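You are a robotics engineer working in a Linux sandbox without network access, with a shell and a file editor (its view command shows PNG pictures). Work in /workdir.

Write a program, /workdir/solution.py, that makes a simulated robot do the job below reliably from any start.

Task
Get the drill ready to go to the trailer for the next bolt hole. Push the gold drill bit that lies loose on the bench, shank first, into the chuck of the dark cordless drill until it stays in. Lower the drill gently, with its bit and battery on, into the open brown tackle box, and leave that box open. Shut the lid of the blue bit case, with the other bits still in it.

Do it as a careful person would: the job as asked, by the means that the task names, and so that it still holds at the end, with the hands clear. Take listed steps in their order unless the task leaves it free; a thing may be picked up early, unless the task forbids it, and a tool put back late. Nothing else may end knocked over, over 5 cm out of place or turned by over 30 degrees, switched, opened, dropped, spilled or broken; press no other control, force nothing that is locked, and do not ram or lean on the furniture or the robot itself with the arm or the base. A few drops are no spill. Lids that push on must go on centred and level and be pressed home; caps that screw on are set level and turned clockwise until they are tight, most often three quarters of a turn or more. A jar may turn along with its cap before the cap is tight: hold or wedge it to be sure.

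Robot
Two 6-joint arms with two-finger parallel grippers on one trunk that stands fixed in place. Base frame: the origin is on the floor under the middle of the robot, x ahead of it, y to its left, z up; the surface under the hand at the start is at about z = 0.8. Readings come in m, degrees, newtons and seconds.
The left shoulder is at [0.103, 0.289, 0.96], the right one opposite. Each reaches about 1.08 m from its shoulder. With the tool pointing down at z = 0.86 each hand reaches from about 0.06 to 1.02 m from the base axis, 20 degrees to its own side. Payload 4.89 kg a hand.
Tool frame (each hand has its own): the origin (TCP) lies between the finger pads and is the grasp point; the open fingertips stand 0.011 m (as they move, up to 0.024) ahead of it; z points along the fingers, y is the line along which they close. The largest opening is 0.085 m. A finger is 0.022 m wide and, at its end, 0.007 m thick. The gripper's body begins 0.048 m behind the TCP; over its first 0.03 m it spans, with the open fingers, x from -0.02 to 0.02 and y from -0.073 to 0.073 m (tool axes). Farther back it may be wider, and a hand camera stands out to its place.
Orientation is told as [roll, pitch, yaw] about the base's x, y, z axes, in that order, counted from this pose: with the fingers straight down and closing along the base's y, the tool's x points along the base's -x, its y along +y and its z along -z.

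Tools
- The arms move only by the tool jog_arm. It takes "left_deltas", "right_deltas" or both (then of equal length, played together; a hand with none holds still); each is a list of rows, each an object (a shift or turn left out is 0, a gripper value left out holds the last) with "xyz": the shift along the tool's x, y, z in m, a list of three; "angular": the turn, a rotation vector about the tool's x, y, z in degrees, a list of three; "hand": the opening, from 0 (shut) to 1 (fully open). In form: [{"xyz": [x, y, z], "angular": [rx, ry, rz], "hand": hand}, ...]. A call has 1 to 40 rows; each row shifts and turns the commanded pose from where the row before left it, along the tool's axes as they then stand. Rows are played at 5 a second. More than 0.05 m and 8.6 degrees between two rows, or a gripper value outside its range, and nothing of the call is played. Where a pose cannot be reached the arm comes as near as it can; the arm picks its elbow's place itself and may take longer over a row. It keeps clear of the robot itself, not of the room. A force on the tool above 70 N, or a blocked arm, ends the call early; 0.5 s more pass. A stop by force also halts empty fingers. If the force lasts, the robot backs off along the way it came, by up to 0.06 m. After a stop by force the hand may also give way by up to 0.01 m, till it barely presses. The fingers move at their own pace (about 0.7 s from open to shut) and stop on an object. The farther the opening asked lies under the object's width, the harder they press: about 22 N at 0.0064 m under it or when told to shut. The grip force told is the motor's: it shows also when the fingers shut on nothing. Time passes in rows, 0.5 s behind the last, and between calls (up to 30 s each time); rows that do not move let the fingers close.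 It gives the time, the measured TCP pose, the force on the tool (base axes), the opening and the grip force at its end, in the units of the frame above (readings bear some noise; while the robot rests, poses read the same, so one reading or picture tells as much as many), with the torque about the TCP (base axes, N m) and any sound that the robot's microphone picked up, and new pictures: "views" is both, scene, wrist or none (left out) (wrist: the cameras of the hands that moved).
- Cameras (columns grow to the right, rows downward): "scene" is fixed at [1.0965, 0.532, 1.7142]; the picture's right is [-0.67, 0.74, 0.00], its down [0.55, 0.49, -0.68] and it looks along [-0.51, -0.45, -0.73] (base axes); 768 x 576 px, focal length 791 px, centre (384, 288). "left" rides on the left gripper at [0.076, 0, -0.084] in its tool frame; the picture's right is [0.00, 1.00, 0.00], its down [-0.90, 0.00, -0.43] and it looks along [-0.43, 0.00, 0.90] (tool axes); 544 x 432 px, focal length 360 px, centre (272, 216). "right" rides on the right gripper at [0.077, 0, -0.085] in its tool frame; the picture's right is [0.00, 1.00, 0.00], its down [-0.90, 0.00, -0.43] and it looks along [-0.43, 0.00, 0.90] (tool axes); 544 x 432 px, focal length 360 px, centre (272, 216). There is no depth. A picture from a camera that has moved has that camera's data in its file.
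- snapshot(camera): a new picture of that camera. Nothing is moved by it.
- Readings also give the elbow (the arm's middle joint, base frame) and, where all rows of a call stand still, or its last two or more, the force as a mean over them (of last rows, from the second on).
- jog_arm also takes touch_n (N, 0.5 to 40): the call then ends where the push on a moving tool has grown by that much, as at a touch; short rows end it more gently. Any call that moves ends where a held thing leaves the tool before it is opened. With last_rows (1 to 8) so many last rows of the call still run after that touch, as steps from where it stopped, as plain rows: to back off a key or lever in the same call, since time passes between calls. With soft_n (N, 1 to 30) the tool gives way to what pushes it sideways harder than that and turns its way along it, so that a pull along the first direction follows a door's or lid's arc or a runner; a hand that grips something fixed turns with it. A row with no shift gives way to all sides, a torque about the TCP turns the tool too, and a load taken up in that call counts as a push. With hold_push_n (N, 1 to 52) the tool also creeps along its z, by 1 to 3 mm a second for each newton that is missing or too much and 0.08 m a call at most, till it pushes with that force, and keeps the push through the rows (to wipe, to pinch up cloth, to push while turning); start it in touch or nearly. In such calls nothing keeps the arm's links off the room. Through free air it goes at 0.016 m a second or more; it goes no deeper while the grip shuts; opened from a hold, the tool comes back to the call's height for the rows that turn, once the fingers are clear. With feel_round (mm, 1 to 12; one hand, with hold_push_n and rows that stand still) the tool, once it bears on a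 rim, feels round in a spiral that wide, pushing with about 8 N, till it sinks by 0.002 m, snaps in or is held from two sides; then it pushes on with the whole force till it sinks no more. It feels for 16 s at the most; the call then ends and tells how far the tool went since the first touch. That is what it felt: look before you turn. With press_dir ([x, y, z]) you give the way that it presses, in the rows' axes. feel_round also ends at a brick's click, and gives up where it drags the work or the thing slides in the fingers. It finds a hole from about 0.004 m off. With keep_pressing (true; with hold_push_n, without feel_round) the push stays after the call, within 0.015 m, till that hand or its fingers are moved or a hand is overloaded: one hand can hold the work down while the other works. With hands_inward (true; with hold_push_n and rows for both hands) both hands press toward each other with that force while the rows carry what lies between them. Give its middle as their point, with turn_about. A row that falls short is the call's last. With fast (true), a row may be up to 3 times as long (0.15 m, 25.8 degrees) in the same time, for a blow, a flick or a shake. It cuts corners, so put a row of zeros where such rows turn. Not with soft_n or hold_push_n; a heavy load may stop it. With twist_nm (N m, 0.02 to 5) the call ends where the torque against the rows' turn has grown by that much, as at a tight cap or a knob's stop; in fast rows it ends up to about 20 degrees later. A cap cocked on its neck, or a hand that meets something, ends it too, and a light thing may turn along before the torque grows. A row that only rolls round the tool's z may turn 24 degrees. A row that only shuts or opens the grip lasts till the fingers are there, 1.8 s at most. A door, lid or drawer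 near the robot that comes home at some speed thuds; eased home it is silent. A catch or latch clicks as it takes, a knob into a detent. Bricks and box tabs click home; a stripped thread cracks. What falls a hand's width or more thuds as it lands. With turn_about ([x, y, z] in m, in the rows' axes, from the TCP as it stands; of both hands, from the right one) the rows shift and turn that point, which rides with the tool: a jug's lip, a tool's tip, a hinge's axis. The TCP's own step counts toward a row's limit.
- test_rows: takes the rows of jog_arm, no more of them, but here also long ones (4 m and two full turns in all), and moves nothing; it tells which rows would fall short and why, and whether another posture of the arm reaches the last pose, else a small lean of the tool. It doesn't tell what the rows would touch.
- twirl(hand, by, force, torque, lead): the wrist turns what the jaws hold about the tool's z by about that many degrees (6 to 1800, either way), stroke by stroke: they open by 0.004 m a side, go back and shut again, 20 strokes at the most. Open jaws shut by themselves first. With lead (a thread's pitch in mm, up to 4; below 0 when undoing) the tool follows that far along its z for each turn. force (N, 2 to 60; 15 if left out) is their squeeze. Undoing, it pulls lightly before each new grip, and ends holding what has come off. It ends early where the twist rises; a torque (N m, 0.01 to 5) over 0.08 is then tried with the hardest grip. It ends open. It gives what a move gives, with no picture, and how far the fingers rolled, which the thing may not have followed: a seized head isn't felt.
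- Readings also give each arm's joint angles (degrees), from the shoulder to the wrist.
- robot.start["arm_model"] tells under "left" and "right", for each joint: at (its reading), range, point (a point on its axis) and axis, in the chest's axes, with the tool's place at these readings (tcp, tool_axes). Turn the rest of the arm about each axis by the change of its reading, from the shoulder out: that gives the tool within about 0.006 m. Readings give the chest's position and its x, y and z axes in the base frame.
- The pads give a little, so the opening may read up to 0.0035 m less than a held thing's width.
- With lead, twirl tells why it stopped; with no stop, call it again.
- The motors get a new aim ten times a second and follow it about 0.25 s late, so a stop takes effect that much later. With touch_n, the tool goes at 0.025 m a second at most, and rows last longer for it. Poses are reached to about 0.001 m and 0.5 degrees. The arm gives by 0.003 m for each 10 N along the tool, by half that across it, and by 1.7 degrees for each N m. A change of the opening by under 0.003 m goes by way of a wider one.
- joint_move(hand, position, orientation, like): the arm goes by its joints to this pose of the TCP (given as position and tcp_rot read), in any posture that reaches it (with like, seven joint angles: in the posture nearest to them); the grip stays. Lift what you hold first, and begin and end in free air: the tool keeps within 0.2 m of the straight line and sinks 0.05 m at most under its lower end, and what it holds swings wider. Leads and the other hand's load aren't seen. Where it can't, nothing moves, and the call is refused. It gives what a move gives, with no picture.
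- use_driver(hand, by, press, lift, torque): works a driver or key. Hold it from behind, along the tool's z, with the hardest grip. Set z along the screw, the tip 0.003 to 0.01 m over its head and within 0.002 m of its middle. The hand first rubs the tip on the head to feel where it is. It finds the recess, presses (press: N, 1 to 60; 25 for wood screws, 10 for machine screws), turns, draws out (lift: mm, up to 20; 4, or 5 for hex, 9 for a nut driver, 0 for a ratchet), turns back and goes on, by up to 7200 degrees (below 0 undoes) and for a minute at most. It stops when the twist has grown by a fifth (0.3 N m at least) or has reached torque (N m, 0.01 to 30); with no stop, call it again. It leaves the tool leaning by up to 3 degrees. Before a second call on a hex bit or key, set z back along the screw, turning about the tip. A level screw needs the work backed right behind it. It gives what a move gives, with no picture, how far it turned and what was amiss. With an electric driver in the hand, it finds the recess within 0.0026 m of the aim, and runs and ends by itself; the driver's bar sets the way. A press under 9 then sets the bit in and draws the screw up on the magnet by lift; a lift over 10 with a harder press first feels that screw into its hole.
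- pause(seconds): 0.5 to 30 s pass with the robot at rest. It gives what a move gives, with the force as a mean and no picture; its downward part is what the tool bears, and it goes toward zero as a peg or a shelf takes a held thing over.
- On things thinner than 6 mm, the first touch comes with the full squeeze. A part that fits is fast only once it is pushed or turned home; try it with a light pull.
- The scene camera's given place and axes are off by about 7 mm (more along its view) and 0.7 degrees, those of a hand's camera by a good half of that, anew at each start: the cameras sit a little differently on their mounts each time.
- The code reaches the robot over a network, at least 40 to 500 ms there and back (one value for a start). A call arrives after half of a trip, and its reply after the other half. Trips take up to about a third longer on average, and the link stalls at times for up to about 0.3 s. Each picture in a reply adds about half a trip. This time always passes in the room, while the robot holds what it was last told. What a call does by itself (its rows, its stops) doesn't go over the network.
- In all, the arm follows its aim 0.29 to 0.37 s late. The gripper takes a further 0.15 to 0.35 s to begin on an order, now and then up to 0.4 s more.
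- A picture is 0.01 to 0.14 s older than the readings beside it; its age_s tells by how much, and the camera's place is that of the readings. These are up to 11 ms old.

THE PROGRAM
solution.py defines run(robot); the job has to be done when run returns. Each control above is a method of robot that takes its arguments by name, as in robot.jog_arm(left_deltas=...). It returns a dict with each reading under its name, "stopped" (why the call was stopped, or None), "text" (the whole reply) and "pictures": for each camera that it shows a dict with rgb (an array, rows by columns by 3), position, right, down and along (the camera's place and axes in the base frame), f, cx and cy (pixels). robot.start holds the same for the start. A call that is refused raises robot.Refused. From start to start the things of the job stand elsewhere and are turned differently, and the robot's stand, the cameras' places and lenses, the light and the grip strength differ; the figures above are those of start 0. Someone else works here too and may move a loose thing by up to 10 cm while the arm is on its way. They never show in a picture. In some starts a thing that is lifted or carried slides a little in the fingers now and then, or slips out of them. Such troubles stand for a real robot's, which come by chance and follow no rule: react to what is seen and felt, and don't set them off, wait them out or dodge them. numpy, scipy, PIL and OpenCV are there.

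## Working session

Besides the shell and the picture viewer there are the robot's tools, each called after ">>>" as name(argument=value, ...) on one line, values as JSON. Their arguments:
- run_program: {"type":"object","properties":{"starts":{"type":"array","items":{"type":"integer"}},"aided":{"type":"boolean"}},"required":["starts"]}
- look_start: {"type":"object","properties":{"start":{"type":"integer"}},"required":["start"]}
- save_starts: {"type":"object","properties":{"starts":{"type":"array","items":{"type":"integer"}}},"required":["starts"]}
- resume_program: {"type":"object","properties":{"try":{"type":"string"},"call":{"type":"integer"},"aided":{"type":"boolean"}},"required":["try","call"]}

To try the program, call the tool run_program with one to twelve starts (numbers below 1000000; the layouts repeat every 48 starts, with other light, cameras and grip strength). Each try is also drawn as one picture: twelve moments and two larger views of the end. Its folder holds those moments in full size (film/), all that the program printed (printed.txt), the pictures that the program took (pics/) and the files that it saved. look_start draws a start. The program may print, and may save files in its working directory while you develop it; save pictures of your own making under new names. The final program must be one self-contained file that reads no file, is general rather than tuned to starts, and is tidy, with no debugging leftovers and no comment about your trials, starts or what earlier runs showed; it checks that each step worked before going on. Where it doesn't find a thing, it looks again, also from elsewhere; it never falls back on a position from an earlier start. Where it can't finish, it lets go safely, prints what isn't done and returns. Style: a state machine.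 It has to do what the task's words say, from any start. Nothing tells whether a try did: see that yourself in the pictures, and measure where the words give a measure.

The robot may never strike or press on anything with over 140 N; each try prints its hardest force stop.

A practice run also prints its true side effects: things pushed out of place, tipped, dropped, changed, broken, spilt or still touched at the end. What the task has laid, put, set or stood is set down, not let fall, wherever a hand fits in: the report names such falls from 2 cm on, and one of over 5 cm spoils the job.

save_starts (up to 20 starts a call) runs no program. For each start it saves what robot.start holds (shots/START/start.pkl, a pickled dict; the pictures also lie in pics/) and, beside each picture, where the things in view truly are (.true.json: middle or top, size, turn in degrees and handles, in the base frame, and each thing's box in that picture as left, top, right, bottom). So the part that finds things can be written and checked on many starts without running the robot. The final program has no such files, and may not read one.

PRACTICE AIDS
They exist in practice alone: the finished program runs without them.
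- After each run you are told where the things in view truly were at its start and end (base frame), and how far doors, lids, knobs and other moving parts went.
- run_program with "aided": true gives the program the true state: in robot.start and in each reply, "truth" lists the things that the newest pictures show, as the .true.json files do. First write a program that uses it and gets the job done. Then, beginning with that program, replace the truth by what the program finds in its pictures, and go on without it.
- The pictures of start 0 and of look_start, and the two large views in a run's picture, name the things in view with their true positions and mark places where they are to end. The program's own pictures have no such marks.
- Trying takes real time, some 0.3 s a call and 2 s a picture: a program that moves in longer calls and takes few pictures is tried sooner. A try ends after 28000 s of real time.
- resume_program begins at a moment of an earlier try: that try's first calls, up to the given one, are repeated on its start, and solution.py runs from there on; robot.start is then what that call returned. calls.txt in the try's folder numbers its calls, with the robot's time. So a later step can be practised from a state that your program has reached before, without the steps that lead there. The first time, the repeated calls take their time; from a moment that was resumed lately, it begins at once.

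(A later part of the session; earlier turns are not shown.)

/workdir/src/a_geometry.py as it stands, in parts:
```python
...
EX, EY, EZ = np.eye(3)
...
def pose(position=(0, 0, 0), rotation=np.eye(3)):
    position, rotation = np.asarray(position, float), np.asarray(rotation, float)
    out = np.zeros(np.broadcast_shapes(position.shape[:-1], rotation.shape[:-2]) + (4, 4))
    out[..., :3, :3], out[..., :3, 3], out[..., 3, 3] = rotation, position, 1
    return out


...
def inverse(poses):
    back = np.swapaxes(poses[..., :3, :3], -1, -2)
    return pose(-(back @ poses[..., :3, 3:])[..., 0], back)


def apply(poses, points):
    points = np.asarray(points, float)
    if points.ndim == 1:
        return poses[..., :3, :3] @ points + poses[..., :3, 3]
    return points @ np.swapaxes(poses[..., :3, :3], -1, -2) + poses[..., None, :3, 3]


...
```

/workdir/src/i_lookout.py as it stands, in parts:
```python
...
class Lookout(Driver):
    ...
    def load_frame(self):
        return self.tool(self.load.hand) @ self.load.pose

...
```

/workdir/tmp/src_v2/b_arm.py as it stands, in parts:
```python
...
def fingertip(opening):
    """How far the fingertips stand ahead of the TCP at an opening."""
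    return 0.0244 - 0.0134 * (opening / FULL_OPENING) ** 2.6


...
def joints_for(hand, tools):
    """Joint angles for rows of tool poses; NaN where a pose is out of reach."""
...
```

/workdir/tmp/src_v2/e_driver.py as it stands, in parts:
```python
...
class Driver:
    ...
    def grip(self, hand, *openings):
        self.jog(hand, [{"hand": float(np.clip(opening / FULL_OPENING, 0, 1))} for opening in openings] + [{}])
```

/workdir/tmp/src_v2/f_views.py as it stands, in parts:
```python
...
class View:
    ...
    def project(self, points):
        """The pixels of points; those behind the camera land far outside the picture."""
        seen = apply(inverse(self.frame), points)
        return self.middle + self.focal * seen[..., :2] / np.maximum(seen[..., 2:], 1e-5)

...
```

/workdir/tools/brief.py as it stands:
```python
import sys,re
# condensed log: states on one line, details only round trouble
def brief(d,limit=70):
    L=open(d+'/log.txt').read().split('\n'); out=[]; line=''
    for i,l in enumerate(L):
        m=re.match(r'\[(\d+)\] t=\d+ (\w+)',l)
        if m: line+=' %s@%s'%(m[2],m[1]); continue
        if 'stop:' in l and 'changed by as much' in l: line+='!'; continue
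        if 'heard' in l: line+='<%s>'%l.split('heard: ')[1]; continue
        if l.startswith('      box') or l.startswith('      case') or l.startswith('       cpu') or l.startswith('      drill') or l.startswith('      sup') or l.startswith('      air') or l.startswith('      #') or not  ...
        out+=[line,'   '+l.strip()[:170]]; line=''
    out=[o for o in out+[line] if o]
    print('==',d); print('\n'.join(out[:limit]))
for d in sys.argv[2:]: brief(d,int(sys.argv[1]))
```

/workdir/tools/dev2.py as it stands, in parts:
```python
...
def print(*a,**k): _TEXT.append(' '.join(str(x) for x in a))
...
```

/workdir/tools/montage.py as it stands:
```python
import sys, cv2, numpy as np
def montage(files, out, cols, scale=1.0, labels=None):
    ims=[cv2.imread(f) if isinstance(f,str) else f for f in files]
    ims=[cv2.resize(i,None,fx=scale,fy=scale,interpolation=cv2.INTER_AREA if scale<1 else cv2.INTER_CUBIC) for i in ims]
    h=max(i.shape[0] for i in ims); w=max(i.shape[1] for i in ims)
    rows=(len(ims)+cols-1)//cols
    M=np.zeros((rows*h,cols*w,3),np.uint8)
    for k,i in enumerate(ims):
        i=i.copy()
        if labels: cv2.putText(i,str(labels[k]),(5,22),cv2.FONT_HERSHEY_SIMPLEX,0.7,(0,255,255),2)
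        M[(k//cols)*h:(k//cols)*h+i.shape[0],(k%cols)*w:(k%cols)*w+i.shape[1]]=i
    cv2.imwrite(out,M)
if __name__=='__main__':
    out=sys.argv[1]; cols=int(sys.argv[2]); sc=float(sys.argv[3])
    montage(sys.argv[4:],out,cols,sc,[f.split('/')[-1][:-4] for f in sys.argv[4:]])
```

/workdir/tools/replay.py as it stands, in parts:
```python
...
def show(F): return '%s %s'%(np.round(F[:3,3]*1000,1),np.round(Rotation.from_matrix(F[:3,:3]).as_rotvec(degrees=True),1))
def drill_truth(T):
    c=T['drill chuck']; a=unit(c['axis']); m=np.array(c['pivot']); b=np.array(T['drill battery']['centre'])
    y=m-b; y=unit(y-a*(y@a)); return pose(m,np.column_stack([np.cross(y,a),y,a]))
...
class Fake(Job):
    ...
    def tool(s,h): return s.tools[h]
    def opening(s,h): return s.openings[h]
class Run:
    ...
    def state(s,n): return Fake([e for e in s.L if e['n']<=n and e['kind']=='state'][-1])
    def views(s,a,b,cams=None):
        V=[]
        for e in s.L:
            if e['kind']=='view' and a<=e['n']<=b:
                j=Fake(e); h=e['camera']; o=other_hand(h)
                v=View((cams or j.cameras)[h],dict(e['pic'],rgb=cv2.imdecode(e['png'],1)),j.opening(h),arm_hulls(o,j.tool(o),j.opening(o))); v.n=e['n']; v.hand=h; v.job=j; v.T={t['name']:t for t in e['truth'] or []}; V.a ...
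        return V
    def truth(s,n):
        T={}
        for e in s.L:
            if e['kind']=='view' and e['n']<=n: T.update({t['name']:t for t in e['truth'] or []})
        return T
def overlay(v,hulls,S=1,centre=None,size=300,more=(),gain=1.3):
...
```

>>> run_program(starts=[0,1,3,5,6,25,28,33], aided=true)

```text
start 0: the program ran to its end; ended at 778 s after 327 calls; force stops 0; side effects: none; picture: runs/021_start0/film.png
truly, at the start (base frame, m): drill chuck middle [0.479, 0.128, 0.948], turned to -0.0 degrees (shut 0.0, open 360.0); black cordless drill middle [0.455, 0.104, 0.86], turned -45.0 degrees; blue bit case lid middle [0.702, 0.316, 0.888], turned to 112.0 degrees (shut 0.0, open 112.0); drill clutch ring middle [0.488, 0.137, 0.913], turned to 0.0 degrees (shut 0.0, open 120.0); drill trigger middle [0.455, 0.105, 0.886], slid to -0.0 (shut 0.0, open 0.008); drill battery middle [0.365, 0.015, 0.864], turned -45.0 degrees; drill direction switch middle [0.476, 0.118, 0.873], slid to 0.005 (shut -0.005, open 0.005); large drill bit middle [0.47, -0.045, 0.805], turned -135.0 degrees; drill speed switch middle [0.52, 0.168, 0.891], slid to 0.0 (shut 0.0, open 0.01); blue bit case middle [0.776, 0.243, 0.811], turned -135.0 degrees; thick drill bit middle [0.759, 0.219, 0.808], turned -135.0 degrees; thickest drill bit middle [0.736, 0.203, 0.809], turned -135.0 degrees; medium drill bit middle [0.785, 0.233, 0.807], turned -135.0 degrees; thin drill bit middle [0.807, 0.251, 0.806], turned -135.0 degrees; thinnest drill bit middle [0.83, 0.267, 0.806], turned -135.0 degrees
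truly, at the end (base frame, m): drill chuck middle [0.869, -0.346, 0.952], turned to 0.1 degrees (shut 0.0, open 360.0); black cordless drill middle [0.845, -0.322, 0.864], turned -134.0 degrees; blue bit case lid middle [0.78, 0.238, 0.826], turned to -0.0 degrees (shut 0.0, open 112.0)
truly, parts that move: drill chuck turns from 0 (shut) to 360 (open) degrees: -0 at the start, -3.1 to 0.2 on the way, 0.1 at the end; blue bit case lid turns from 0 (shut) to 112 (open) degrees: 112 at the start, -0 to 112 on the way, -0 at the end; drill clutch ring turns from 0 (shut) to 120 (open) degrees: 0 at the start, 0 to 0 on the way, 0 at the end; drill trigger slides from 0 (shut) to 8 (open) mm: -0 at the start, -0 to -0 on the way, -0 at the end; drill direction switch slides from -5 (shut) to 5 (open) mm: 5 at the start, 5 to 5 on the way, 5 at the end; drill speed switch slides from 0 (shut) to 10 (open) mm: 0 at the start, 0 to 0 on the way, 0 at the end; tackle box lid turns from 0 (shut) to 98 (open) degrees: 98 at the start, 98 to 98 on the way, 98 at the end; blue bit case latch slides from 0 (shut) to 22 (open) mm: 0 at the start, 0 to 0 on the way, 0 at the end
Setback: stopped in row 11 (right hand): the held thing left the tool; the commanded pose  / Setback: stopped in row 12 (left hand): the force on the tool changed by as much as was as / The job is done. / calls 327 setbacks 2 t 778

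start 1: the program ran to its end; ended at 559 s after 275 calls; force stops 0; side effects: none; picture: runs/021_start1/film.png
truly, at the start (base frame, m): drill chuck middle [0.533, 0.186, 0.948], turned to -0.0 degrees (shut 0.0, open 360.0); black cordless drill middle [0.519, 0.154, 0.86], turned -23.0 degrees; tackle box top [0.747, -0.103, 0.804], turned -43.0 degrees; blue bit case lid middle [0.702, 0.316, 0.888], turned to 112.0 degrees (shut 0.0, open 112.0); drill battery middle [0.469, 0.038, 0.864], turned -23.0 degrees; drill speed switch middle [0.555, 0.238, 0.891], slid to 0.0 (shut 0.0, open 0.01); drill clutch ring middle [0.537, 0.197, 0.913], turned to 0.0 degrees (shut 0.0, open 120.0); drill trigger middle [0.519, 0.155, 0.886], slid to -0.0 (shut 0.0, open 0.008); large drill bit middle [0.47, -0.045, 0.805], turned -135.0 degrees; drill direction switch middle [0.533, 0.175, 0.873], slid to 0.005 (shut -0.005, open 0.005); brown tackle box middle [0.75, -0.106, 0.895], turned -43.0 degrees; tackle box lid middle [0.85, -0.201, 1.136], turned to 98.0 degrees (shut 0.0, open 98.0); blue bit case middle [0.776, 0.243, 0.811], turned -135.0 degrees; thick drill bit middle [0.759, 0.219, 0.808], turned -135.0 degrees; thickest drill bit middle [0.736, 0.203, 0.809], turned -135.0 degrees; medium drill bit middle [0.785, 0.233, 0.807], turned -135.0 degrees
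truly, at the end (base frame, m): drill chuck middle [0.741, -0.178, 0.952], turned to 0.2 degrees (shut 0.0, open 360.0); black cordless drill middle [0.745, -0.144, 0.864], turned 173.0 degrees; tackle box top [0.747, -0.103, 0.804], turned -43.0 degrees; blue bit case lid middle [0.78, 0.238, 0.826], turned to -0.0 degrees (shut 0.0, open 112.0)
truly, parts that move: drill chuck turns from 0 (shut) to 360 (open) degrees: -0 at the start, -0 to 0.2 on the way, 0.2 at the end; blue bit case lid turns from 0 (shut) to 112 (open) degrees: 112 at the start, -0 to 112 on the way, -0 at the end; drill speed switch slides from 0 (shut) to 10 (open) mm: 0 at the start, 0 to 0 on the way, 0 at the end; drill clutch ring turns from 0 (shut) to 120 (open) degrees: 0 at the start, 0 to 0 on the way, 0 at the end; drill trigger slides from 0 (shut) to 8 (open) mm: -0 at the start, -0 to -0 on the way, -0 at the end; drill direction switch slides from -5 (shut) to 5 (open) mm: 5 at the start, 5 to 5 on the way, 5 at the end; tackle box lid turns from 0 (shut) to 98 (open) degrees: 98 at the start, 98 to 98 on the way, 98 at the end; blue bit case latch slides from 0 (shut) to 22 (open) mm: 0 at the start, 0 to 0 on the way, 0 at the end
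Setback: stopped in row 11 (left hand): the force on the tool changed by as much as was as / The job is done. / calls 275 setbacks 1 t 559

start 3: the program ran to its end; ended at 1054 s after 452 calls; force stops 0; side effects: none; picture: runs/021_start3/film.png
truly, at the start (base frame, m): drill chuck middle [0.929, 0.13, 0.948], turned to -0.0 degrees (shut 0.0, open 360.0); black cordless drill middle [0.914, 0.099, 0.86], turned -26.0 degrees; tackle box top [0.723, -0.173, 0.804], turned 137.0 degrees; blue bit case lid middle [0.702, 0.387, 0.888], turned to 112.0 degrees (shut 0.0, open 112.0); tackle box lid middle [0.62, -0.076, 1.136], turned to 97.9 degrees (shut 0.0, open 98.0); brown tackle box middle [0.72, -0.171, 0.895], turned 137.0 degrees; thickest drill bit middle [0.736, 0.274, 0.809], turned -135.0 degrees; thick drill bit middle [0.759, 0.29, 0.808], turned -135.0 degrees; blue bit case middle [0.776, 0.313, 0.811], turned -135.0 degrees; medium drill bit middle [0.785, 0.304, 0.807], turned -135.0 degrees; thin drill bit middle [0.807, 0.321, 0.806], turned -135.0 degrees; thinnest drill bit middle [0.83, 0.338, 0.806], turned -135.0 degrees; blue bit case latch middle [0.809, 0.226, 0.818], slid to 0.0 (shut 0.0, open 0.022)
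truly, at the end (base frame, m): drill chuck middle [0.729, -0.099, 0.952], turned to 0.2 degrees (shut 0.0, open 360.0); black cordless drill middle [0.725, -0.133, 0.864], turned -7.0 degrees; blue bit case lid middle [0.78, 0.309, 0.826], turned to -0.0 degrees (shut 0.0, open 112.0)
truly, parts that move: drill chuck turns from 0 (shut) to 360 (open) degrees: -0 at the start, -0.1 to 0.2 on the way, 0.2 at the end; blue bit case lid turns from 0 (shut) to 112 (open) degrees: 112 at the start, -0 to 112 on the way, -0 at the end; tackle box lid turns from 0 (shut) to 98 (open) degrees: 97.9 at the start, 97.9 to 98 on the way, 98 at the end; blue bit case latch slides from 0 (shut) to 22 (open) mm: 0 at the start, 0 to 0 on the way, 0 at the end; drill clutch ring turns from 0 (shut) to 120 (open) degrees: 0 at the start, 0 to 0 on the way, 0 at the end; drill speed switch slides from 0 (shut) to 10 (open) mm: 0 at the start, 0 to 0 on the way, 0 at the end; drill trigger slides from 0 (shut) to 8 (open) mm: -0 at the start, -0 to -0 on the way, -0 at the end; drill direction switch slides from -5 (shut) to 5 (open) mm: 5 at the start, 5 to 5 on the way, 5 at the end
Setback: the bit went past the chuck / Setback: stopped in row 11 (left hand): the force on the tool changed by as much as was as / The job is done. / calls 452 setbacks 2 t 1054

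start 5: the program ran to its end; ended at 692 s after 331 calls; force stops 0; side effects: none; picture: runs/021_start5/film.png
truly, at the start (base frame, m): drill chuck middle [0.541, 0.116, 0.948], turned to -0.0 degrees (shut 0.0, open 360.0); black cordless drill middle [0.522, 0.088, 0.86], turned -33.0 degrees; tackle box top [0.763, -0.241, 0.804], turned 161.0 degrees; blue bit case lid middle [0.702, 0.316, 0.888], turned to 112.0 degrees (shut 0.0, open 112.0); tackle box lid middle [0.629, -0.195, 1.136], turned to 98.0 degrees (shut 0.0, open 98.0); drill battery middle [0.453, -0.018, 0.864], turned -33.0 degrees; drill trigger middle [0.523, 0.089, 0.886], slid to -0.0 (shut 0.0, open 0.008); drill speed switch middle [0.573, 0.164, 0.891], slid to 0.0 (shut 0.0, open 0.01); drill clutch ring middle [0.548, 0.127, 0.913], turned to 0.0 degrees (shut 0.0, open 120.0); large drill bit middle [0.447, -0.068, 0.805], turned -134.0 degrees; drill direction switch middle [0.54, 0.106, 0.873], slid to 0.005 (shut -0.005, open 0.005); brown tackle box middle [0.759, -0.24, 0.895], turned 161.0 degrees; thickest drill bit middle [0.736, 0.203, 0.809], turned -135.0 degrees; thick drill bit middle [0.759, 0.219, 0.808], turned -135.0 degrees; blue bit case middle [0.776, 0.243, 0.811], turned -135.0 degrees; medium drill bit middle [0.785, 0.233, 0.807], turned -135.0 degrees
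truly, at the end (base frame, m): drill chuck middle [0.796, -0.186, 0.952], turned to -0.0 degrees (shut 0.0, open 360.0); black cordless drill middle [0.796, -0.22, 0.864], turned 1.0 degrees; tackle box top [0.763, -0.241, 0.804], turned 161.0 degrees; blue bit case lid middle [0.78, 0.238, 0.826], turned to -0.0 degrees (shut 0.0, open 112.0)
truly, parts that move: drill chuck turns from 0 (shut) to 360 (open) degrees: -0 at the start, -0.7 to -0 on the way, -0 at the end; blue bit case lid turns from 0 (shut) to 112 (open) degrees: 112 at the start, -0 to 112 on the way, -0 at the end; tackle box lid turns from 0 (shut) to 98 (open) degrees: 98 at the start, 98 to 98 on the way, 98 at the end; drill trigger slides from 0 (shut) to 8 (open) mm: -0 at the start, -0 to -0 on the way, -0 at the end; drill speed switch slides from 0 (shut) to 10 (open) mm: 0 at the start, 0 to 0 on the way, 0 at the end; drill clutch ring turns from 0 (shut) to 120 (open) degrees: 0 at the start, 0 to 0 on the way, 0 at the end; drill direction switch slides from -5 (shut) to 5 (open) mm: 5 at the start, 5 to 5 on the way, 5 at the end; blue bit case latch slides from 0 (shut) to 22 (open) mm: 0 at the start, 0 to 0 on the way, 0 at the end
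Setback: stopped in row 11 (left hand): the force on the tool changed by as much as was as / The job is done. / calls 331 setbacks 1 t 692

start 6: the program ran to its end; ended at 1156 s after 504 calls; force stops 0; side effects: none; picture: runs/021_start6/film.png
truly, at the start (base frame, m): drill chuck middle [0.435, 0.074, 0.948], turned to -0.0 degrees (shut 0.0, open 360.0); black cordless drill middle [0.462, 0.052, 0.86], turned 50.0 degrees; blue bit case lid middle [0.702, 0.316, 0.888], turned to 112.0 degrees (shut 0.0, open 112.0); tackle box lid middle [0.631, -0.093, 1.136], turned to 98.0 degrees (shut 0.0, open 98.0); drill clutch ring middle [0.426, 0.082, 0.913], turned to 0.0 degrees (shut 0.0, open 120.0); drill speed switch middle [0.391, 0.11, 0.891], slid to 0.0 (shut 0.0, open 0.01); drill trigger middle [0.461, 0.053, 0.886], slid to -0.0 (shut 0.0, open 0.008); drill direction switch middle [0.446, 0.072, 0.873], slid to 0.005 (shut -0.005, open 0.005); thickest drill bit middle [0.736, 0.203, 0.809], turned -135.0 degrees; drill battery middle [0.559, -0.029, 0.864], turned 50.0 degrees; thick drill bit middle [0.759, 0.219, 0.808], turned -135.0 degrees; blue bit case middle [0.776, 0.243, 0.811], turned -135.0 degrees; medium drill bit middle [0.785, 0.233, 0.807], turned -135.0 degrees; large drill bit middle [0.47, -0.045, 0.805], turned -135.0 degrees; thin drill bit middle [0.807, 0.251, 0.806], turned -135.0 degrees; blue bit case latch middle [0.809, 0.155, 0.818], slid to 0.0 (shut 0.0, open 0.022)
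truly, at the end (base frame, m): drill chuck middle [0.736, -0.134, 0.952], turned to 0.4 degrees (shut 0.0, open 360.0); black cordless drill middle [0.726, -0.166, 0.864], turned -17.0 degrees; blue bit case lid middle [0.78, 0.238, 0.826], turned to -0.0 degrees (shut 0.0, open 112.0)
truly, parts that move: drill chuck turns from 0 (shut) to 360 (open) degrees: -0 at the start, -0.4 to 0.6 on the way, 0.4 at the end; blue bit case lid turns from 0 (shut) to 112 (open) degrees: 112 at the start, -0 to 112 on the way, -0 at the end; tackle box lid turns from 0 (shut) to 98 (open) degrees: 98 at the start, 97.8 to 98 on the way, 98 at the end; drill clutch ring turns from 0 (shut) to 120 (open) degrees: 0 at the start, 0 to 0 on the way, 0 at the end; drill speed switch slides from 0 (shut) to 10 (open) mm: 0 at the start, 0 to 0 on the way, 0 at the end; drill trigger slides from 0 (shut) to 8 (open) mm: -0 at the start, -0 to -0 on the way, -0 at the end; drill direction switch slides from -5 (shut) to 5 (open) mm: 5 at the start, 5 to 5 on the way, 5 at the end; blue bit case latch slides from 0 (shut) to 22 (open) mm: 0 at the start, 0 to 0 on the way, 0 at the end
Setback: the box is no longer where it was / Setback: stopped in row 2 (right hand): the force on the tool changed by as much as was as / Setback: stopped in row 8 (right hand): the force on the tool changed by as much as was as / Setback: stopped in row 12 (left hand): the force on the tool changed by as much as was as / The job is done. / calls 504 setbacks 4 t 1155

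start 25: the program ran to its end; ended at 1410 s after 631 calls; force stops 0; side effects: none; picture: runs/021_start25/film.png
truly, at the start (base frame, m): drill chuck middle [0.704, -0.072, 0.828], turned to -6.3 degrees (shut 0.0, open 360.0); black cordless drill middle [0.704, 0.023, 0.832], turned -140.0 degrees; tackle box top [0.832, -0.237, 0.804], turned -89.0 degrees; blue bit case lid middle [0.702, 0.317, 0.888], turned to 111.9 degrees (shut 0.0, open 112.0); drill speed switch middle [0.63, -0.039, 0.826], slid to 0.0 (shut 0.0, open 0.01); tackle box lid middle [0.833, -0.379, 1.136], turned to 98.0 degrees (shut 0.0, open 98.0); large drill bit middle [0.47, -0.045, 0.805], turned -135.0 degrees; drill clutch ring middle [0.68, -0.043, 0.828], turned to 0.0 degrees (shut 0.0, open 120.0); thickest drill bit middle [0.736, 0.203, 0.809], turned -135.0 degrees; drill direction switch middle [0.686, 0.002, 0.835], slid to 0.005 (shut -0.005, open 0.005); thick drill bit middle [0.76, 0.22, 0.808], turned -135.0 degrees; blue bit case middle [0.776, 0.243, 0.811], turned -135.0 degrees; medium drill bit middle [0.785, 0.234, 0.807], turned -135.0 degrees; drill trigger middle [0.713, -0.002, 0.831], slid to -0.0 (shut 0.0, open 0.008); brown tackle box middle [0.832, -0.241, 0.895], turned -89.0 degrees; thin drill bit middle [0.807, 0.251, 0.806], turned -135.0 degrees
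truly, at the end (base frame, m): drill chuck middle [0.704, -0.072, 0.828], turned to -6.3 degrees (shut 0.0, open 360.0); black cordless drill middle [0.704, 0.023, 0.832], turned -140.0 degrees; tackle box top [0.832, -0.237, 0.804], turned -89.0 degrees; blue bit case lid middle [0.702, 0.317, 0.888], turned to 111.9 degrees (shut 0.0, open 112.0)
truly, parts that move: drill chuck turns from 0 (shut) to 360 (open) degrees: -6.3 at the start, -6.3 to -6.3 on the way, -6.3 at the end; blue bit case lid turns from 0 (shut) to 112 (open) degrees: 111.9 at the start, 111.9 to 111.9 on the way, 111.9 at the end; drill speed switch slides from 0 (shut) to 10 (open) mm: 0 at the start, 0 to 0 on the way, 0 at the end; tackle box lid turns from 0 (shut) to 98 (open) degrees: 98 at the start, 98 to 98 on the way, 98 at the end; drill clutch ring turns from 0 (shut) to 120 (open) degrees: 0 at the start, 0 to 0 on the way, 0 at the end; drill direction switch slides from -5 (shut) to 5 (open) mm: 5 at the start, 5 to 5 on the way, 5 at the end; drill trigger slides from 0 (shut) to 8 (open) mm: -0 at the start, -0 to -0 on the way, -0 at the end; blue bit case latch slides from 0 (shut) to 22 (open) mm: 0 at the start, 0 to 0 on the way, 0 at the end
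the force on the tool changed by as much as was ask / Setback: stopped in row 7 (left hand): the force on the tool changed by as much as was ask / Setback: stopped in row 7 (right hand): the force on the tool changed by as much as was as / Setback: stopped in row 8 (right hand): the force on the tool changed by as much as was as / Not done: put the bit into the chuck; lower the drill into the box; shut the bit case. / calls 631 setbacks 14 t 1410

start 28: the program ran to its end; ended at 1621 s after 704 calls; force stops 0; side effects: none; picture: runs/021_start28/film.png
truly, at the start (base frame, m): drill chuck middle [0.558, 0.042, 0.828], turned to 1.4 degrees (shut 0.0, open 360.0); black cordless drill middle [0.613, 0.12, 0.832], turned -175.0 degrees; tackle box top [0.78, -0.165, 0.804], turned 120.0 degrees; blue bit case lid middle [0.703, 0.387, 0.888], turned to 111.9 degrees (shut 0.0, open 112.0); tackle box lid middle [0.709, -0.042, 1.136], turned to 98.0 degrees (shut 0.0, open 98.0); brown tackle box middle [0.778, -0.161, 0.895], turned 120.0 degrees
truly, at the end (base frame, m): drill chuck middle [0.558, 0.042, 0.828], turned to 1.4 degrees (shut 0.0, open 360.0); black cordless drill middle [0.613, 0.12, 0.832], turned -175.0 degrees; tackle box top [0.78, -0.165, 0.804], turned 120.0 degrees; blue bit case lid middle [0.703, 0.387, 0.888], turned to 111.9 degrees (shut 0.0, open 112.0)
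truly, parts that move: drill chuck turns from 0 (shut) to 360 (open) degrees: 1.4 at the start, 1.4 to 1.4 on the way, 1.4 at the end; blue bit case lid turns from 0 (shut) to 112 (open) degrees: 111.9 at the start, 111.9 to 111.9 on the way, 111.9 at the end; tackle box lid turns from 0 (shut) to 98 (open) degrees: 98 at the start, 98 to 98 on the way, 98 at the end; drill clutch ring turns from 0 (shut) to 120 (open) degrees: 0 at the start, 0 to 0 on the way, 0 at the end; drill direction switch slides from -5 (shut) to 5 (open) mm: 5 at the start, 5 to 5 on the way, 5 at the end; drill trigger slides from 0 (shut) to 8 (open) mm: -0 at the start, -0 to -0 on the way, -0 at the end; blue bit case latch slides from 0 (shut) to 22 (open) mm: 0 at the start, 0 to 0 on the way, 0 at the end
the force on the tool changed by as much as was ask / Setback: stopped in row 7 (right hand): the force on the tool changed by as much as was as / Setback: stopped in row 8 (right hand): the force on the tool changed by as much as was as / Setback: stopped in row 8 (left hand): the force on the tool changed by as much as was ask / Not done: put the bit into the chuck; lower the drill into the box; shut the bit case. / calls 704 setbacks 14 t 1621

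start 33: the program ran to its end; ended at 1548 s after 632 calls; force stops 0; side effects: none; picture: runs/021_start33/film.png
truly, at the start (base frame, m): drill chuck middle [0.627, -0.05, 0.828], turned to -2.0 degrees (shut 0.0, open 360.0); black cordless drill middle [0.65, 0.042, 0.832], turned -154.0 degrees; tackle box top [0.761, -0.233, 0.804], turned 178.0 degrees; blue bit case lid middle [0.739, 0.282, 0.888], turned to 112.0 degrees (shut 0.0, open 112.0); tackle box lid middle [0.619, -0.228, 1.136], turned to 98.0 degrees (shut 0.0, open 98.0); large drill bit middle [0.505, -0.081, 0.805], turned -135.0 degrees; drill clutch ring middle [0.611, -0.017, 0.828], turned to 0.0 degrees (shut 0.0, open 120.0); drill speed switch middle [0.563, -0.001, 0.826], slid to 0.0 (shut 0.0, open 0.01); drill direction switch middle [0.627, 0.026, 0.835], slid to 0.005 (shut -0.005, open 0.005); brown tackle box middle [0.757, -0.233, 0.895], turned 178.0 degrees; drill trigger middle [0.653, 0.016, 0.831], slid to -0.0 (shut 0.0, open 0.008); drill battery middle [0.776, 0.054, 0.838], turned -154.0 degrees
truly, at the end (base frame, m): drill chuck middle [0.627, -0.05, 0.828], turned to -2.0 degrees (shut 0.0, open 360.0); black cordless drill middle [0.65, 0.042, 0.832], turned -154.0 degrees; tackle box top [0.761, -0.233, 0.804], turned 178.0 degrees; blue bit case lid middle [0.739, 0.282, 0.888], turned to 112.0 degrees (shut 0.0, open 112.0)
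truly, parts that move: drill chuck turns from 0 (shut) to 360 (open) degrees: -2 at the start, -2 to -2 on the way, -2 at the end; blue bit case lid turns from 0 (shut) to 112 (open) degrees: 112 at the start, 112 to 112 on the way, 112 at the end; tackle box lid turns from 0 (shut) to 98 (open) degrees: 98 at the start, 98 to 98 on the way, 98 at the end; drill clutch ring turns from 0 (shut) to 120 (open) degrees: 0 at the start, 0 to 0 on the way, 0 at the end; drill speed switch slides from 0 (shut) to 10 (open) mm: 0 at the start, 0 to 0 on the way, 0 at the end; drill direction switch slides from -5 (shut) to 5 (open) mm: 5 at the start, 5 to 5 on the way, 5 at the end; drill trigger slides from 0 (shut) to 8 (open) mm: -0 at the start, -0 to -0 on the way, -0 at the end; blue bit case latch slides from 0 (shut) to 22 (open) mm: 0 at the start, 0 to 0 on the way, 0 at the end
the force on the tool changed by as much as was ask / Setback: stopped in row 7 (left hand): the force on the tool changed by as much as was ask / Setback: stopped in row 8 (left hand): the force on the tool changed by as much as was ask / Setback: stopped in row 7 (left hand): the force on the tool changed by as much as was ask / Not done: put the bit into the chuck; lower the drill into the box; shut the bit case. / calls 632 setbacks 14 t 1548
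```

```bash
cd /workdir; python tools/brief.py 14 runs/021_start{0,1,3,5,6} | cut -c1-200;  python tools/brief.py 6 runs/021_start25 | cut -c1-200; grep -h -e hole -e FEEL runs/021_start{0,1,3,5,6}/log.txt | cut -c1-110; grep -A8 -h "present_bit" runs/021_start3/log.txt | cut -c1-200; head -12 runs/021_start25/log.txt | cut -c1-200
```

```text
== runs/021_start0
 get_ready@0 survey@4 decide@32 pick_bit@32
   [52] stop: stopped in row 11 (right hand): the held thing left the tool; the commanded pose is now the measured one
   Setback: stopped in row 11 (right hand): the held thing left the tool; the commanded pose is now the measured one
 recover@52 survey@53 decide@81 pick_bit@81 present_bit@102 insert_bit@114!
   FEEL None
 press_bit@127<snap> survey@137 decide@169 take_drill@170 carry_drill@189 set_drill_down@197! survey@211
   [230] TRUE MOVE large drill bit [  11.   -2. -196.] 170.0 170.0
 decide@238 shut_case@239!
   Setback: stopped in row 12 (left hand): the force on the tool changed by as much as was asked; the commanded pose now lies on the row's line, as far along as the tool got
 recover@250 survey@251 decide@278 shut_case@280<thud>! decide@326
   The job is done.
   calls 327 setbacks 2 t 778
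== runs/021_start1
 get_ready@0 survey@4 decide@32 pick_bit@32 present_bit@54 insert_bit@63! press_bit@79<snap> survey@90 decide@121 take_drill@122 carry_drill@140 set_drill_down@147! survey@161 decide@189 shut_case@190
   Setback: stopped in row 11 (left hand): the force on the tool changed by as much as was asked; the commanded pose now lies on the row's line, as far along as the tool got
 recover@201 survey@202 decide@229 shut_case@229<thud>! decide@275
   The job is done.
   calls 275 setbacks 1 t 559
== runs/021_start3
 get_ready@0 survey@4 decide@32 take_drill@32 carry_drill@51 set_drill_down@59! survey@68 decide@95 pick_bit@95 present_bit@114 insert_bit@128
   Setback: the bit went past the chuck
 recover@142 survey@145 decide@163 lay_bit_down@164! survey@177 decide@204 pick_bit@204 present_bit@225 insert_bit@238! press_bit@250<snap> survey@264 decide@295 take_drill@295 carry_drill@316 set_dri
   [360] TRUE MOVE large drill bit [ -14.    7. -212.] -103.0 -102.0
 decide@365 shut_case@365!
   Setback: stopped in row 11 (left hand): the force on the tool changed by as much as was asked; the commanded pose now lies on the row's line, as far along as the tool got
 recover@376 survey@377 decide@404 shut_case@405<thud>! decide@451
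   The job is done.
   calls 452 setbacks 2 t 1054
== runs/021_start5
 get_ready@0 survey@4 decide@32 take_drill@32 carry_drill@47 set_drill_down@52! survey@62 decide@89 pick_bit@90 present_bit@110 insert_bit@117! press_bit@129<snap> survey@145 decide@175 take_drill@176
   Setback: stopped in row 11 (left hand): the force on the tool changed by as much as was asked; the commanded pose now lies on the row's line, as far along as the tool got
 recover@257 survey@258 decide@285 shut_case@285<thud>! decide@331
   The job is done.
   calls 331 setbacks 1 t 692
== runs/021_start6
 get_ready@0 survey@4 decide@32 take_drill@34 carry_drill@52 set_drill_down@57! survey@67 decide@94 pick_bit@96 present_bit@119 insert_bit@127! press_bit@143<snap> survey@156 decide@187 take_drill@188
   Setback: the box is no longer where it was
 recover@242 survey@244 decide@258 carry_drill@259 set_drill_down@264!
   Setback: stopped in row 2 (right hand): the force on the tool changed by as much as was asked; the commanded pose now lies on the row's line, as far along as the tool got
 recover@265 survey@268 decide@281 carry_drill@282!
   Setback: stopped in row 8 (right hand): the force on the tool changed by as much as was asked; the commanded pose now lies on the row's line, as far along as the tool got
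 recover@289 survey@291 decide@300 carry_drill@301 set_drill_down@308!
   [317] TRUE MOVE large drill bit [ 1. -3.  0.] -53.0 -53.0
 survey@318 decide@346 take_drill@347 carry_drill@363 set_drill_down@371! survey@384 decide@412 shut_case@414!
   Setback: stopped in row 12 (left hand): the force on the tool changed by as much as was asked; the commanded pose now lies on the row's line, as far along as the tool got
 recover@425 survey@426 decide@453 shut_case@455<thud>! decide@502
   The job is done.
   calls 504 setbacks 4 t 1155
== runs/021_start25
 get_ready@0 survey@4 decide@32 take_drill@33!
   Setback: stopped in row 8 (left hand): the force on the tool changed by as much as was asked; the commanded pose now lies on the row's line, as far along as the tool got
 recover@44 survey@45 decide@73 take_drill@75!
   Setback: stopped in row 7 (left hand): the force on the tool changed by as much as was asked; the commanded pose now lies on the row's line, as far along as the tool got
 recover@86 survey@87 decide@116 take_drill@116!
   Setback: stopped in row 7 (right hand): the force on the tool changed by as much as was asked; the commanded pose now lies on the row's line, as far along as the tool got
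      # hole [ 0.93 -1.53  0.5 ] c 0.65 cos -0.73
      # hole [ 0.93 -1.53  0.5 ] c 0.65 cos -0.73
      # hole [ 0.43 -1.53  0.5 ] c 0.79 cos -0.79
   FEEL None
      # hole [-0.39 -0.69  0.21] c 0.72 cos -0.70
      # hole [-0.39 -0.69  0.21] c 0.72 cos -0.70
      # hole [-1.39 -0.7   0.21] c 0.70 cos -0.85
      # hole [ 0.24 -1.58  0.85] c 0.70 cos -0.67
      # hole [ 0.24 -1.58  0.85] c 0.70 cos -0.67
      # hole [-0.26 -1.59  0.85] c 0.80 cos -0.69
      # hole [ 0.33 -1.13  0.87] c 0.70 cos -0.68
      # hole [ 0.33 -1.13  0.87] c 0.70 cos -0.68
      # hole [-0.16 -1.64  0.87] c 0.71 cos -0.67
      # hole [ 0.99 -0.45 -0.21] c 0.75 cos -0.72
      # hole [ 0.99 -0.45 -0.21] c 0.75 cos -0.72
      # hole [ 0.99  0.05 -0.21] c 0.96 cos -0.85
      # hole [-0.4  -0.45  0.46] c 0.85 cos -0.71
      # hole [-0.4  -0.45  0.46] c 0.85 cos -0.71
      # hole [-0.91  0.05  0.47] c 1.03 cos -0.90
[114] t=280 present_bit
      box [-1.65  1.02] 0.4 | case [-1.91 -0.31] lid 112.5/112.0 | drill0 [-0.3  0.4 -0.1] [0.2 0.4 0.2] | bit [-0.96  0.19  1.23] | sup 0.65 0.85 0.96 0.85 0.87 cpu 2
[128] t=315 insert_bit
      # hole [ 0.24 -1.58  0.85] c 0.70 cos -0.67
      # hole [ 0.24 -1.58  0.85] c 0.70 cos -0.67
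      # hole [-0.26 -1.59  0.85] c 0.80 cos -0.69
Setback: the bit went past the chuck
[142] t=347 recover
      box [-1.65  1.02] 0.4 | case [-1.91 -0.31] lid 112.5/112.0 | drill0 [-0.3  0.4 -0.1] [0.2 0.4 0.2] | bit [-0.78  0.06  1.47] | sup 0.65 0.85 0.96 0.85 0.87 cpu 0
--
[225] t=547 present_bit
      box [-1.58  0.39] 0.5 | case [-2.58 -0.6 ] lid 112.4/112.0 | drill0 [-0.2  0.4 -0.1] [0.2 0.3 0.1] | bit [-0.4   0.12  0.88] | sup 0.65 0.83 0.97 0.85 0.79 cpu 2
[238] t=578 insert_bit
      # hole [ 0.33 -1.13  0.87] c 0.70 cos -0.68
      # hole [ 0.33 -1.13  0.87] c 0.70 cos -0.68
      # hole [-0.16 -1.64  0.87] c 0.71 cos -0.67
   [249] stop: stopped in row 22 (left hand): the force on the tool changed by as much as was asked; the commanded pose now l
      box [-1.58  0.39] 0.5 | case [-2.58 -0.6 ] lid 112.4/112.0 | drill0 [-0.2  0.4 -0.1] [0.2 0.3 0.1] | bit [-0.15 -0.15  0.74] | sup 0.65 0.83 0.97 0.85 0.79 cpu 1
[250] t=604 press_bit
[0] t=0 get_ready
       cpu 0
[4] t=7 survey
      box [ 0.84 -1.61] 0.2 | case [-1.41 -0.48] lid 112.9/111.9 | bit [ 0.7  -1.77 -0.5 ] | sup 0.60 0.77 0.96 0.85 1.00 cpu 26
[32] t=56 decide
      box [ 0.84 -1.61] 0.2 | case [-1.41 -0.48] lid 112.9/111.9 | bit [ 0.7  -1.77 -0.5 ] | sup 0.60 0.77 0.96 0.85 1.00 cpu 5
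[33] t=82 take_drill
   [44] stop: stopped in row 8 (left hand): the force on the tool changed by as much as was asked; the commanded pose now li
Setback: stopped in row 8 (left hand): the force on the tool changed by as much as was asked; the commanded pose now lies on the row's line, as far along as the tool got
[44] t=108 recover
      box [ 0.84 -1.61] 0.2 | case [-1.41 -0.48] lid 112.9/111.9 | drill1 [0.1 2.1 1.3] [ 0.8 -0.   0.1] | bit [ 0.7  -1.77 -0.5 ] | sup 0.60 0.77 0.96 0.45 1.00 cpu 0
[45] t=111 survey
```

```bash
cd /workdir && cat > tmp/r6.py <<'EOF'
exec(open('/workdir/tools/replay.py').read())
R=Run('021_start3'); j=R.state(142); print('start3',show(inverse(j.scene.drill.frame)@j.load_frame()),joints_for('left',j.tool('left')[None]))
j=R.state(250); print('start3',show(inverse(j.scene.drill.frame)@j.load_frame()),joints_for('left',j.tool('left')[None]))
for d,ns in (('021_start25',(44,86,127)),('021_start33',None)):
    R=Run(d)
    for e in [e for e in R.L if e['kind']=='state' and e['name']=='recover'][:4]:
        j=Fake(e); h=j.take.hand; F=drill_truth(R.truth(e['n']+30)); print(d,e['n'],show(inverse(F)@j.tool(h)),'goal',show(j.take.grip.tool),j.opening(h))
for d,n in (('021_start0',250),('021_start1',201),('021_start5',257)):
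    R=Run(d); j=R.state(n); print(d,show(inverse(j.scene.case.frame)@j.tool('left')@pose(fingertip(0)*EZ)),R.truth(n+28)['blue bit case lid']['now'])
EOF
python tmp/r6.py; sed -n '/^\[188\]/,/^\[346\]/p' runs/021_start6/log.txt | cut -c1-190; ls runs/021_start25/film runs/021_start25/pics | head -30; sed -n '138,143p' runs/021_start3/calls.txt
```

```text
start3 [ 0.2 -1.5 29.2] [ -0.    0.4 180. ] [[ -13.82   50.23   50.99   11.1    68.83 -161.4 ]]
start3 [  0.1  -0.3 -20. ] [  0.1  -0.4 180. ] [[ -12.69   52.41   53.66   16.3    67.38 -161.05]]
021_start25 44 [  37.3  -93.1 -114.2] [-59.  -82.8  81.7] goal [   7.6 -106.5 -114. ] [-59.8 -82.3  82.3] 0.0626
021_start25 86 [  37.3  -93.2 -113.6] [-59.  -82.8  81.9] goal [   7.6 -106.5 -114. ] [-59.8 -82.3  82.3] 0.0626
021_start25 129 [  37.4  -92.3 -113.6] [ 79.8 -53.3 -58.8] goal [   7.6 -106.5 -114. ] [ 76.9 -55.8 -55.8] 0.0623
021_start25 173 [  37.3  -92.3 -114.1] [ 79.7 -53.2 -58.8] goal [   7.6 -106.5 -114. ] [ 76.9 -55.8 -55.8] 0.0623
021_start33 43 [  37.4  -96.1 -112. ] [-59.5 -82.3  82.1] goal [   7.6 -106.5 -114. ] [-59.8 -82.3  82.3] 0.0623
021_start33 84 [  37.9  -95.5 -112.9] [-59.6 -82.7  82.1] goal [   7.6 -106.5 -114. ] [-59.8 -82.3  82.3] 0.0623
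021_start33 127 [  37.4  -95.9 -111.8] [-59.5 -82.6  82.5] goal [   7.6 -106.5 -114. ] [-59.8 -82.3  82.3] 0.0623
021_start33 170 [  36.7  -96.1 -111.7] [-59.1 -82.2  82.6] goal [   7.6 -106.5 -114. ] [-59.8 -82.3  82.3] 0.0623
021_start0 [-58.3  -0.4 948.1] [-175.2   -0.2  -40.1] 107.6
021_start1 [-60.7   0.6 947.9] [175.2   0.   40.8] 109.2
021_start5 [-62.7  -0.7 945.6] [175.2   0.6  40.3] 106.8
[188] t=441 take_drill
      box [-13.36   4.91] -4.0 | case [-3.65  2.24] lid 111.5/112.0 | drill0 [-1.2  2.7 -0.6] [ 0.  -0.3 -0.1] | sup 0.65 0.86 0.79 0.80 cpu 3
[221] t=512 carry_drill
Setback: the box is no longer where it was
[242] t=562 recover
      box [-1.12 -0.36] -0.9 | case [-3.34  1.54] lid 111.9/112.0 | drill0 [1.3 7.8 2.3] [0.5 1.7 0.2] | sup 0.65 0.95 0.88 0.80 cpu 0
[244] t=564 survey
      box [-0.92 -0.75] -0.4 | case [-3.21  1.84] lid 112.1/112.0 | drill0 [1.3 7.8 2.3] [0.5 1.7 0.2] | sup 0.65 0.95 0.89 0.80 cpu 1
[258] t=589 decide
      box [-0.92 -0.75] -0.4 | case [-3.21  1.84] lid 112.1/112.0 | drill0 [1.3 7.8 2.3] [0.5 1.7 0.2] | sup 0.65 0.95 0.89 0.80 cpu 3
[259] t=589 carry_drill
      box [-0.92 -0.75] -0.4 | case [-3.21  1.84] lid 112.1/112.0 | drill0 [1.7 7.9 2.2] [ 0.1  1.3 -0.3] | sup 0.65 0.95 0.89 0.80 cpu 0
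[264] t=597 set_drill_down
   [265] stop: stopped in row 2 (right hand): the force on the tool changed by as much as was asked; the commanded pose now l
Setback: stopped in row 2 (right hand): the force on the tool changed by as much as was asked; the commanded pose now lies on the row's line, as far along as the tool got
[265] t=600 recover
      box [-0.92 -0.75] -0.4 | case [-3.21  1.84] lid 112.1/112.0 | drill0 [2.6 8.3 6.2] [ 0.5  2.2 -0. ] | sup 0.65 0.95 0.89 0.80 cpu 0
[268] t=602 survey
      box [-0.99 -0.7 ] -0.4 | case [-3.05  2.17] lid 112.0/112.0 | drill0 [2.6 8.3 6.2] [ 0.5  2.2 -0. ] | sup 0.65 0.95 0.89 0.80 cpu 1
[281] t=625 decide
      box [-0.99 -0.7 ] -0.4 | case [-3.05  2.17] lid 112.0/112.0 | drill0 [2.6 8.3 6.2] [ 0.5  2.2 -0. ] | sup 0.65 0.95 0.89 0.80 cpu 3
[282] t=625 carry_drill
   [289] stop: stopped in row 8 (right hand): the force on the tool changed by as much as was asked; the commanded pose now l
Setback: stopped in row 8 (right hand): the force on the tool changed by as much as was asked; the commanded pose now lies on the row's line, as far along as the tool got
[289] t=669 recover
      box [-0.99 -0.7 ] -0.4 | case [-3.05  2.17] lid 112.0/112.0 | drill0 [ 4.9 10.1 12.5] [ 1.8  2.3 -0.4] | sup 0.65 0.95 0.89 0.80 cpu 0
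[291] t=670 survey
      box [-1.62 -0.18] -1.2 | case [-4.5   1.93] lid 112.2/112.0 | drill0 [ 5.1 10.  13.2] [ 1.8  2.3 -0.4] | sup 0.65 0.98 0.82 0.80 cpu 1
[300] t=684 decide
      box [-1.62 -0.18] -1.2 | case [-4.5   1.93] lid 112.2/112.0 | drill0 [ 5.1 10.  13.2] [ 1.8  2.3 -0.4] | sup 0.65 0.98 0.82 0.80 cpu 2
[301] t=684 carry_drill
      box [-1.62 -0.18] -1.2 | case [-4.5   1.93] lid 112.2/112.0 | drill0 [ 4.3  9.8 17.3] [ 2.3  2.5 -0.3] | sup 0.65 0.98 0.82 0.80 cpu 1
[308] t=702 set_drill_down
   [310] stop: stopped in row 6 (right hand): the force on the tool changed by as much as was asked; the commanded pose now l
   [317] TRUE MOVE large drill bit [ 1. -3.  0.] -53.0 -53.0
      box [-1.62 -0.18] -1.2 | case [-4.5   1.93] lid 112.2/112.0 | drill0 [-3.9  9.3 -3.2] [0.  0.4 0.9] | sup 0.65 0.98 0.82 0.00 cpu 0
[318] t=730 survey
      box [-1.33  1.4 ] 0.4 | case [-2.39  1.78] lid 112.2/112.0 | drill0 [-1.6  0.9 -0.3] [0.  0.3 0.5] | sup 0.65 0.84 0.95 0.79 cpu 3
[346] t=788 decide
runs/021_start25/film:
00_0s.png
01_36s.png
02_94s.png
03_154s.png
04_239s.png
05_335s.png
06_470s.png
07_649s.png
08_863s.png
09_1080s.png
10_1267s.png
11_1410s.png

runs/021_start25/pics:
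000_left.json
000_left.png
000_right.json
000_right.png
000_scene.json
000_scene.png
013_left.json
013_left.png
018_left.json
018_left.png
023_left.json
023_left.png
028_right.json
028_right.png
033_right.json
138 335.2 s jog_arm
139 336.5 s jog_arm
140 337.8 s jog_arm
141 339.0 s jog_arm
142 346.6 s jog_arm
143 348.1 s pause
```

```bash
cd /workdir && cat > tmp/r7.py <<'EOF'
exec(open('/workdir/tools/replay.py').read())
R=Run('021_start25'); ims=[]
for v in R.views(34,44)[:1]+R.views(120,129)[:1]:
    F=drill_truth(R.truth(80))
    for xx in (0.0,0.015):
        y,z=np.meshgrid(np.arange(0.04,-0.22,-0.0005),np.arange(-0.19,0.01,0.0005),indexing='ij')
        uv=v.project(apply(F,np.stack([0*y+xx,y,z],-1))).astype(np.float32)
        im=np.clip(cv2.remap(v.rgb[:,:,::-1].copy(),uv,None,cv2.INTER_CUBIC)*1.5,0,255).astype(np.uint8)
        for zz in (-0.145,-0.137,-0.114,-0.091,-0.083): im[::6,int((zz+0.19)/0.0005)]=(0,255,0)
        for yy in (-0.066,-0.109,-0.138): im[int((0.04-yy)/0.0005),::6]=(0,255,0)
        ims.append(im)
montage(ims,'tmp/a.png',4)
R=Run('021_start6'); ims=[]
for v in R.views(188,221): ims.append(cv2.resize(overlay(v,R.state(221).scene.box.hulls,more=R.state(188).scene.box.hulls),None,fx=0.7,fy=0.7)); print(v.n,v.hand)
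montage(ims,'tmp/b.png',4)
EOF
python tmp/r7.py
```

```text
196 right
198 left
200 left
204 left
208 left
```

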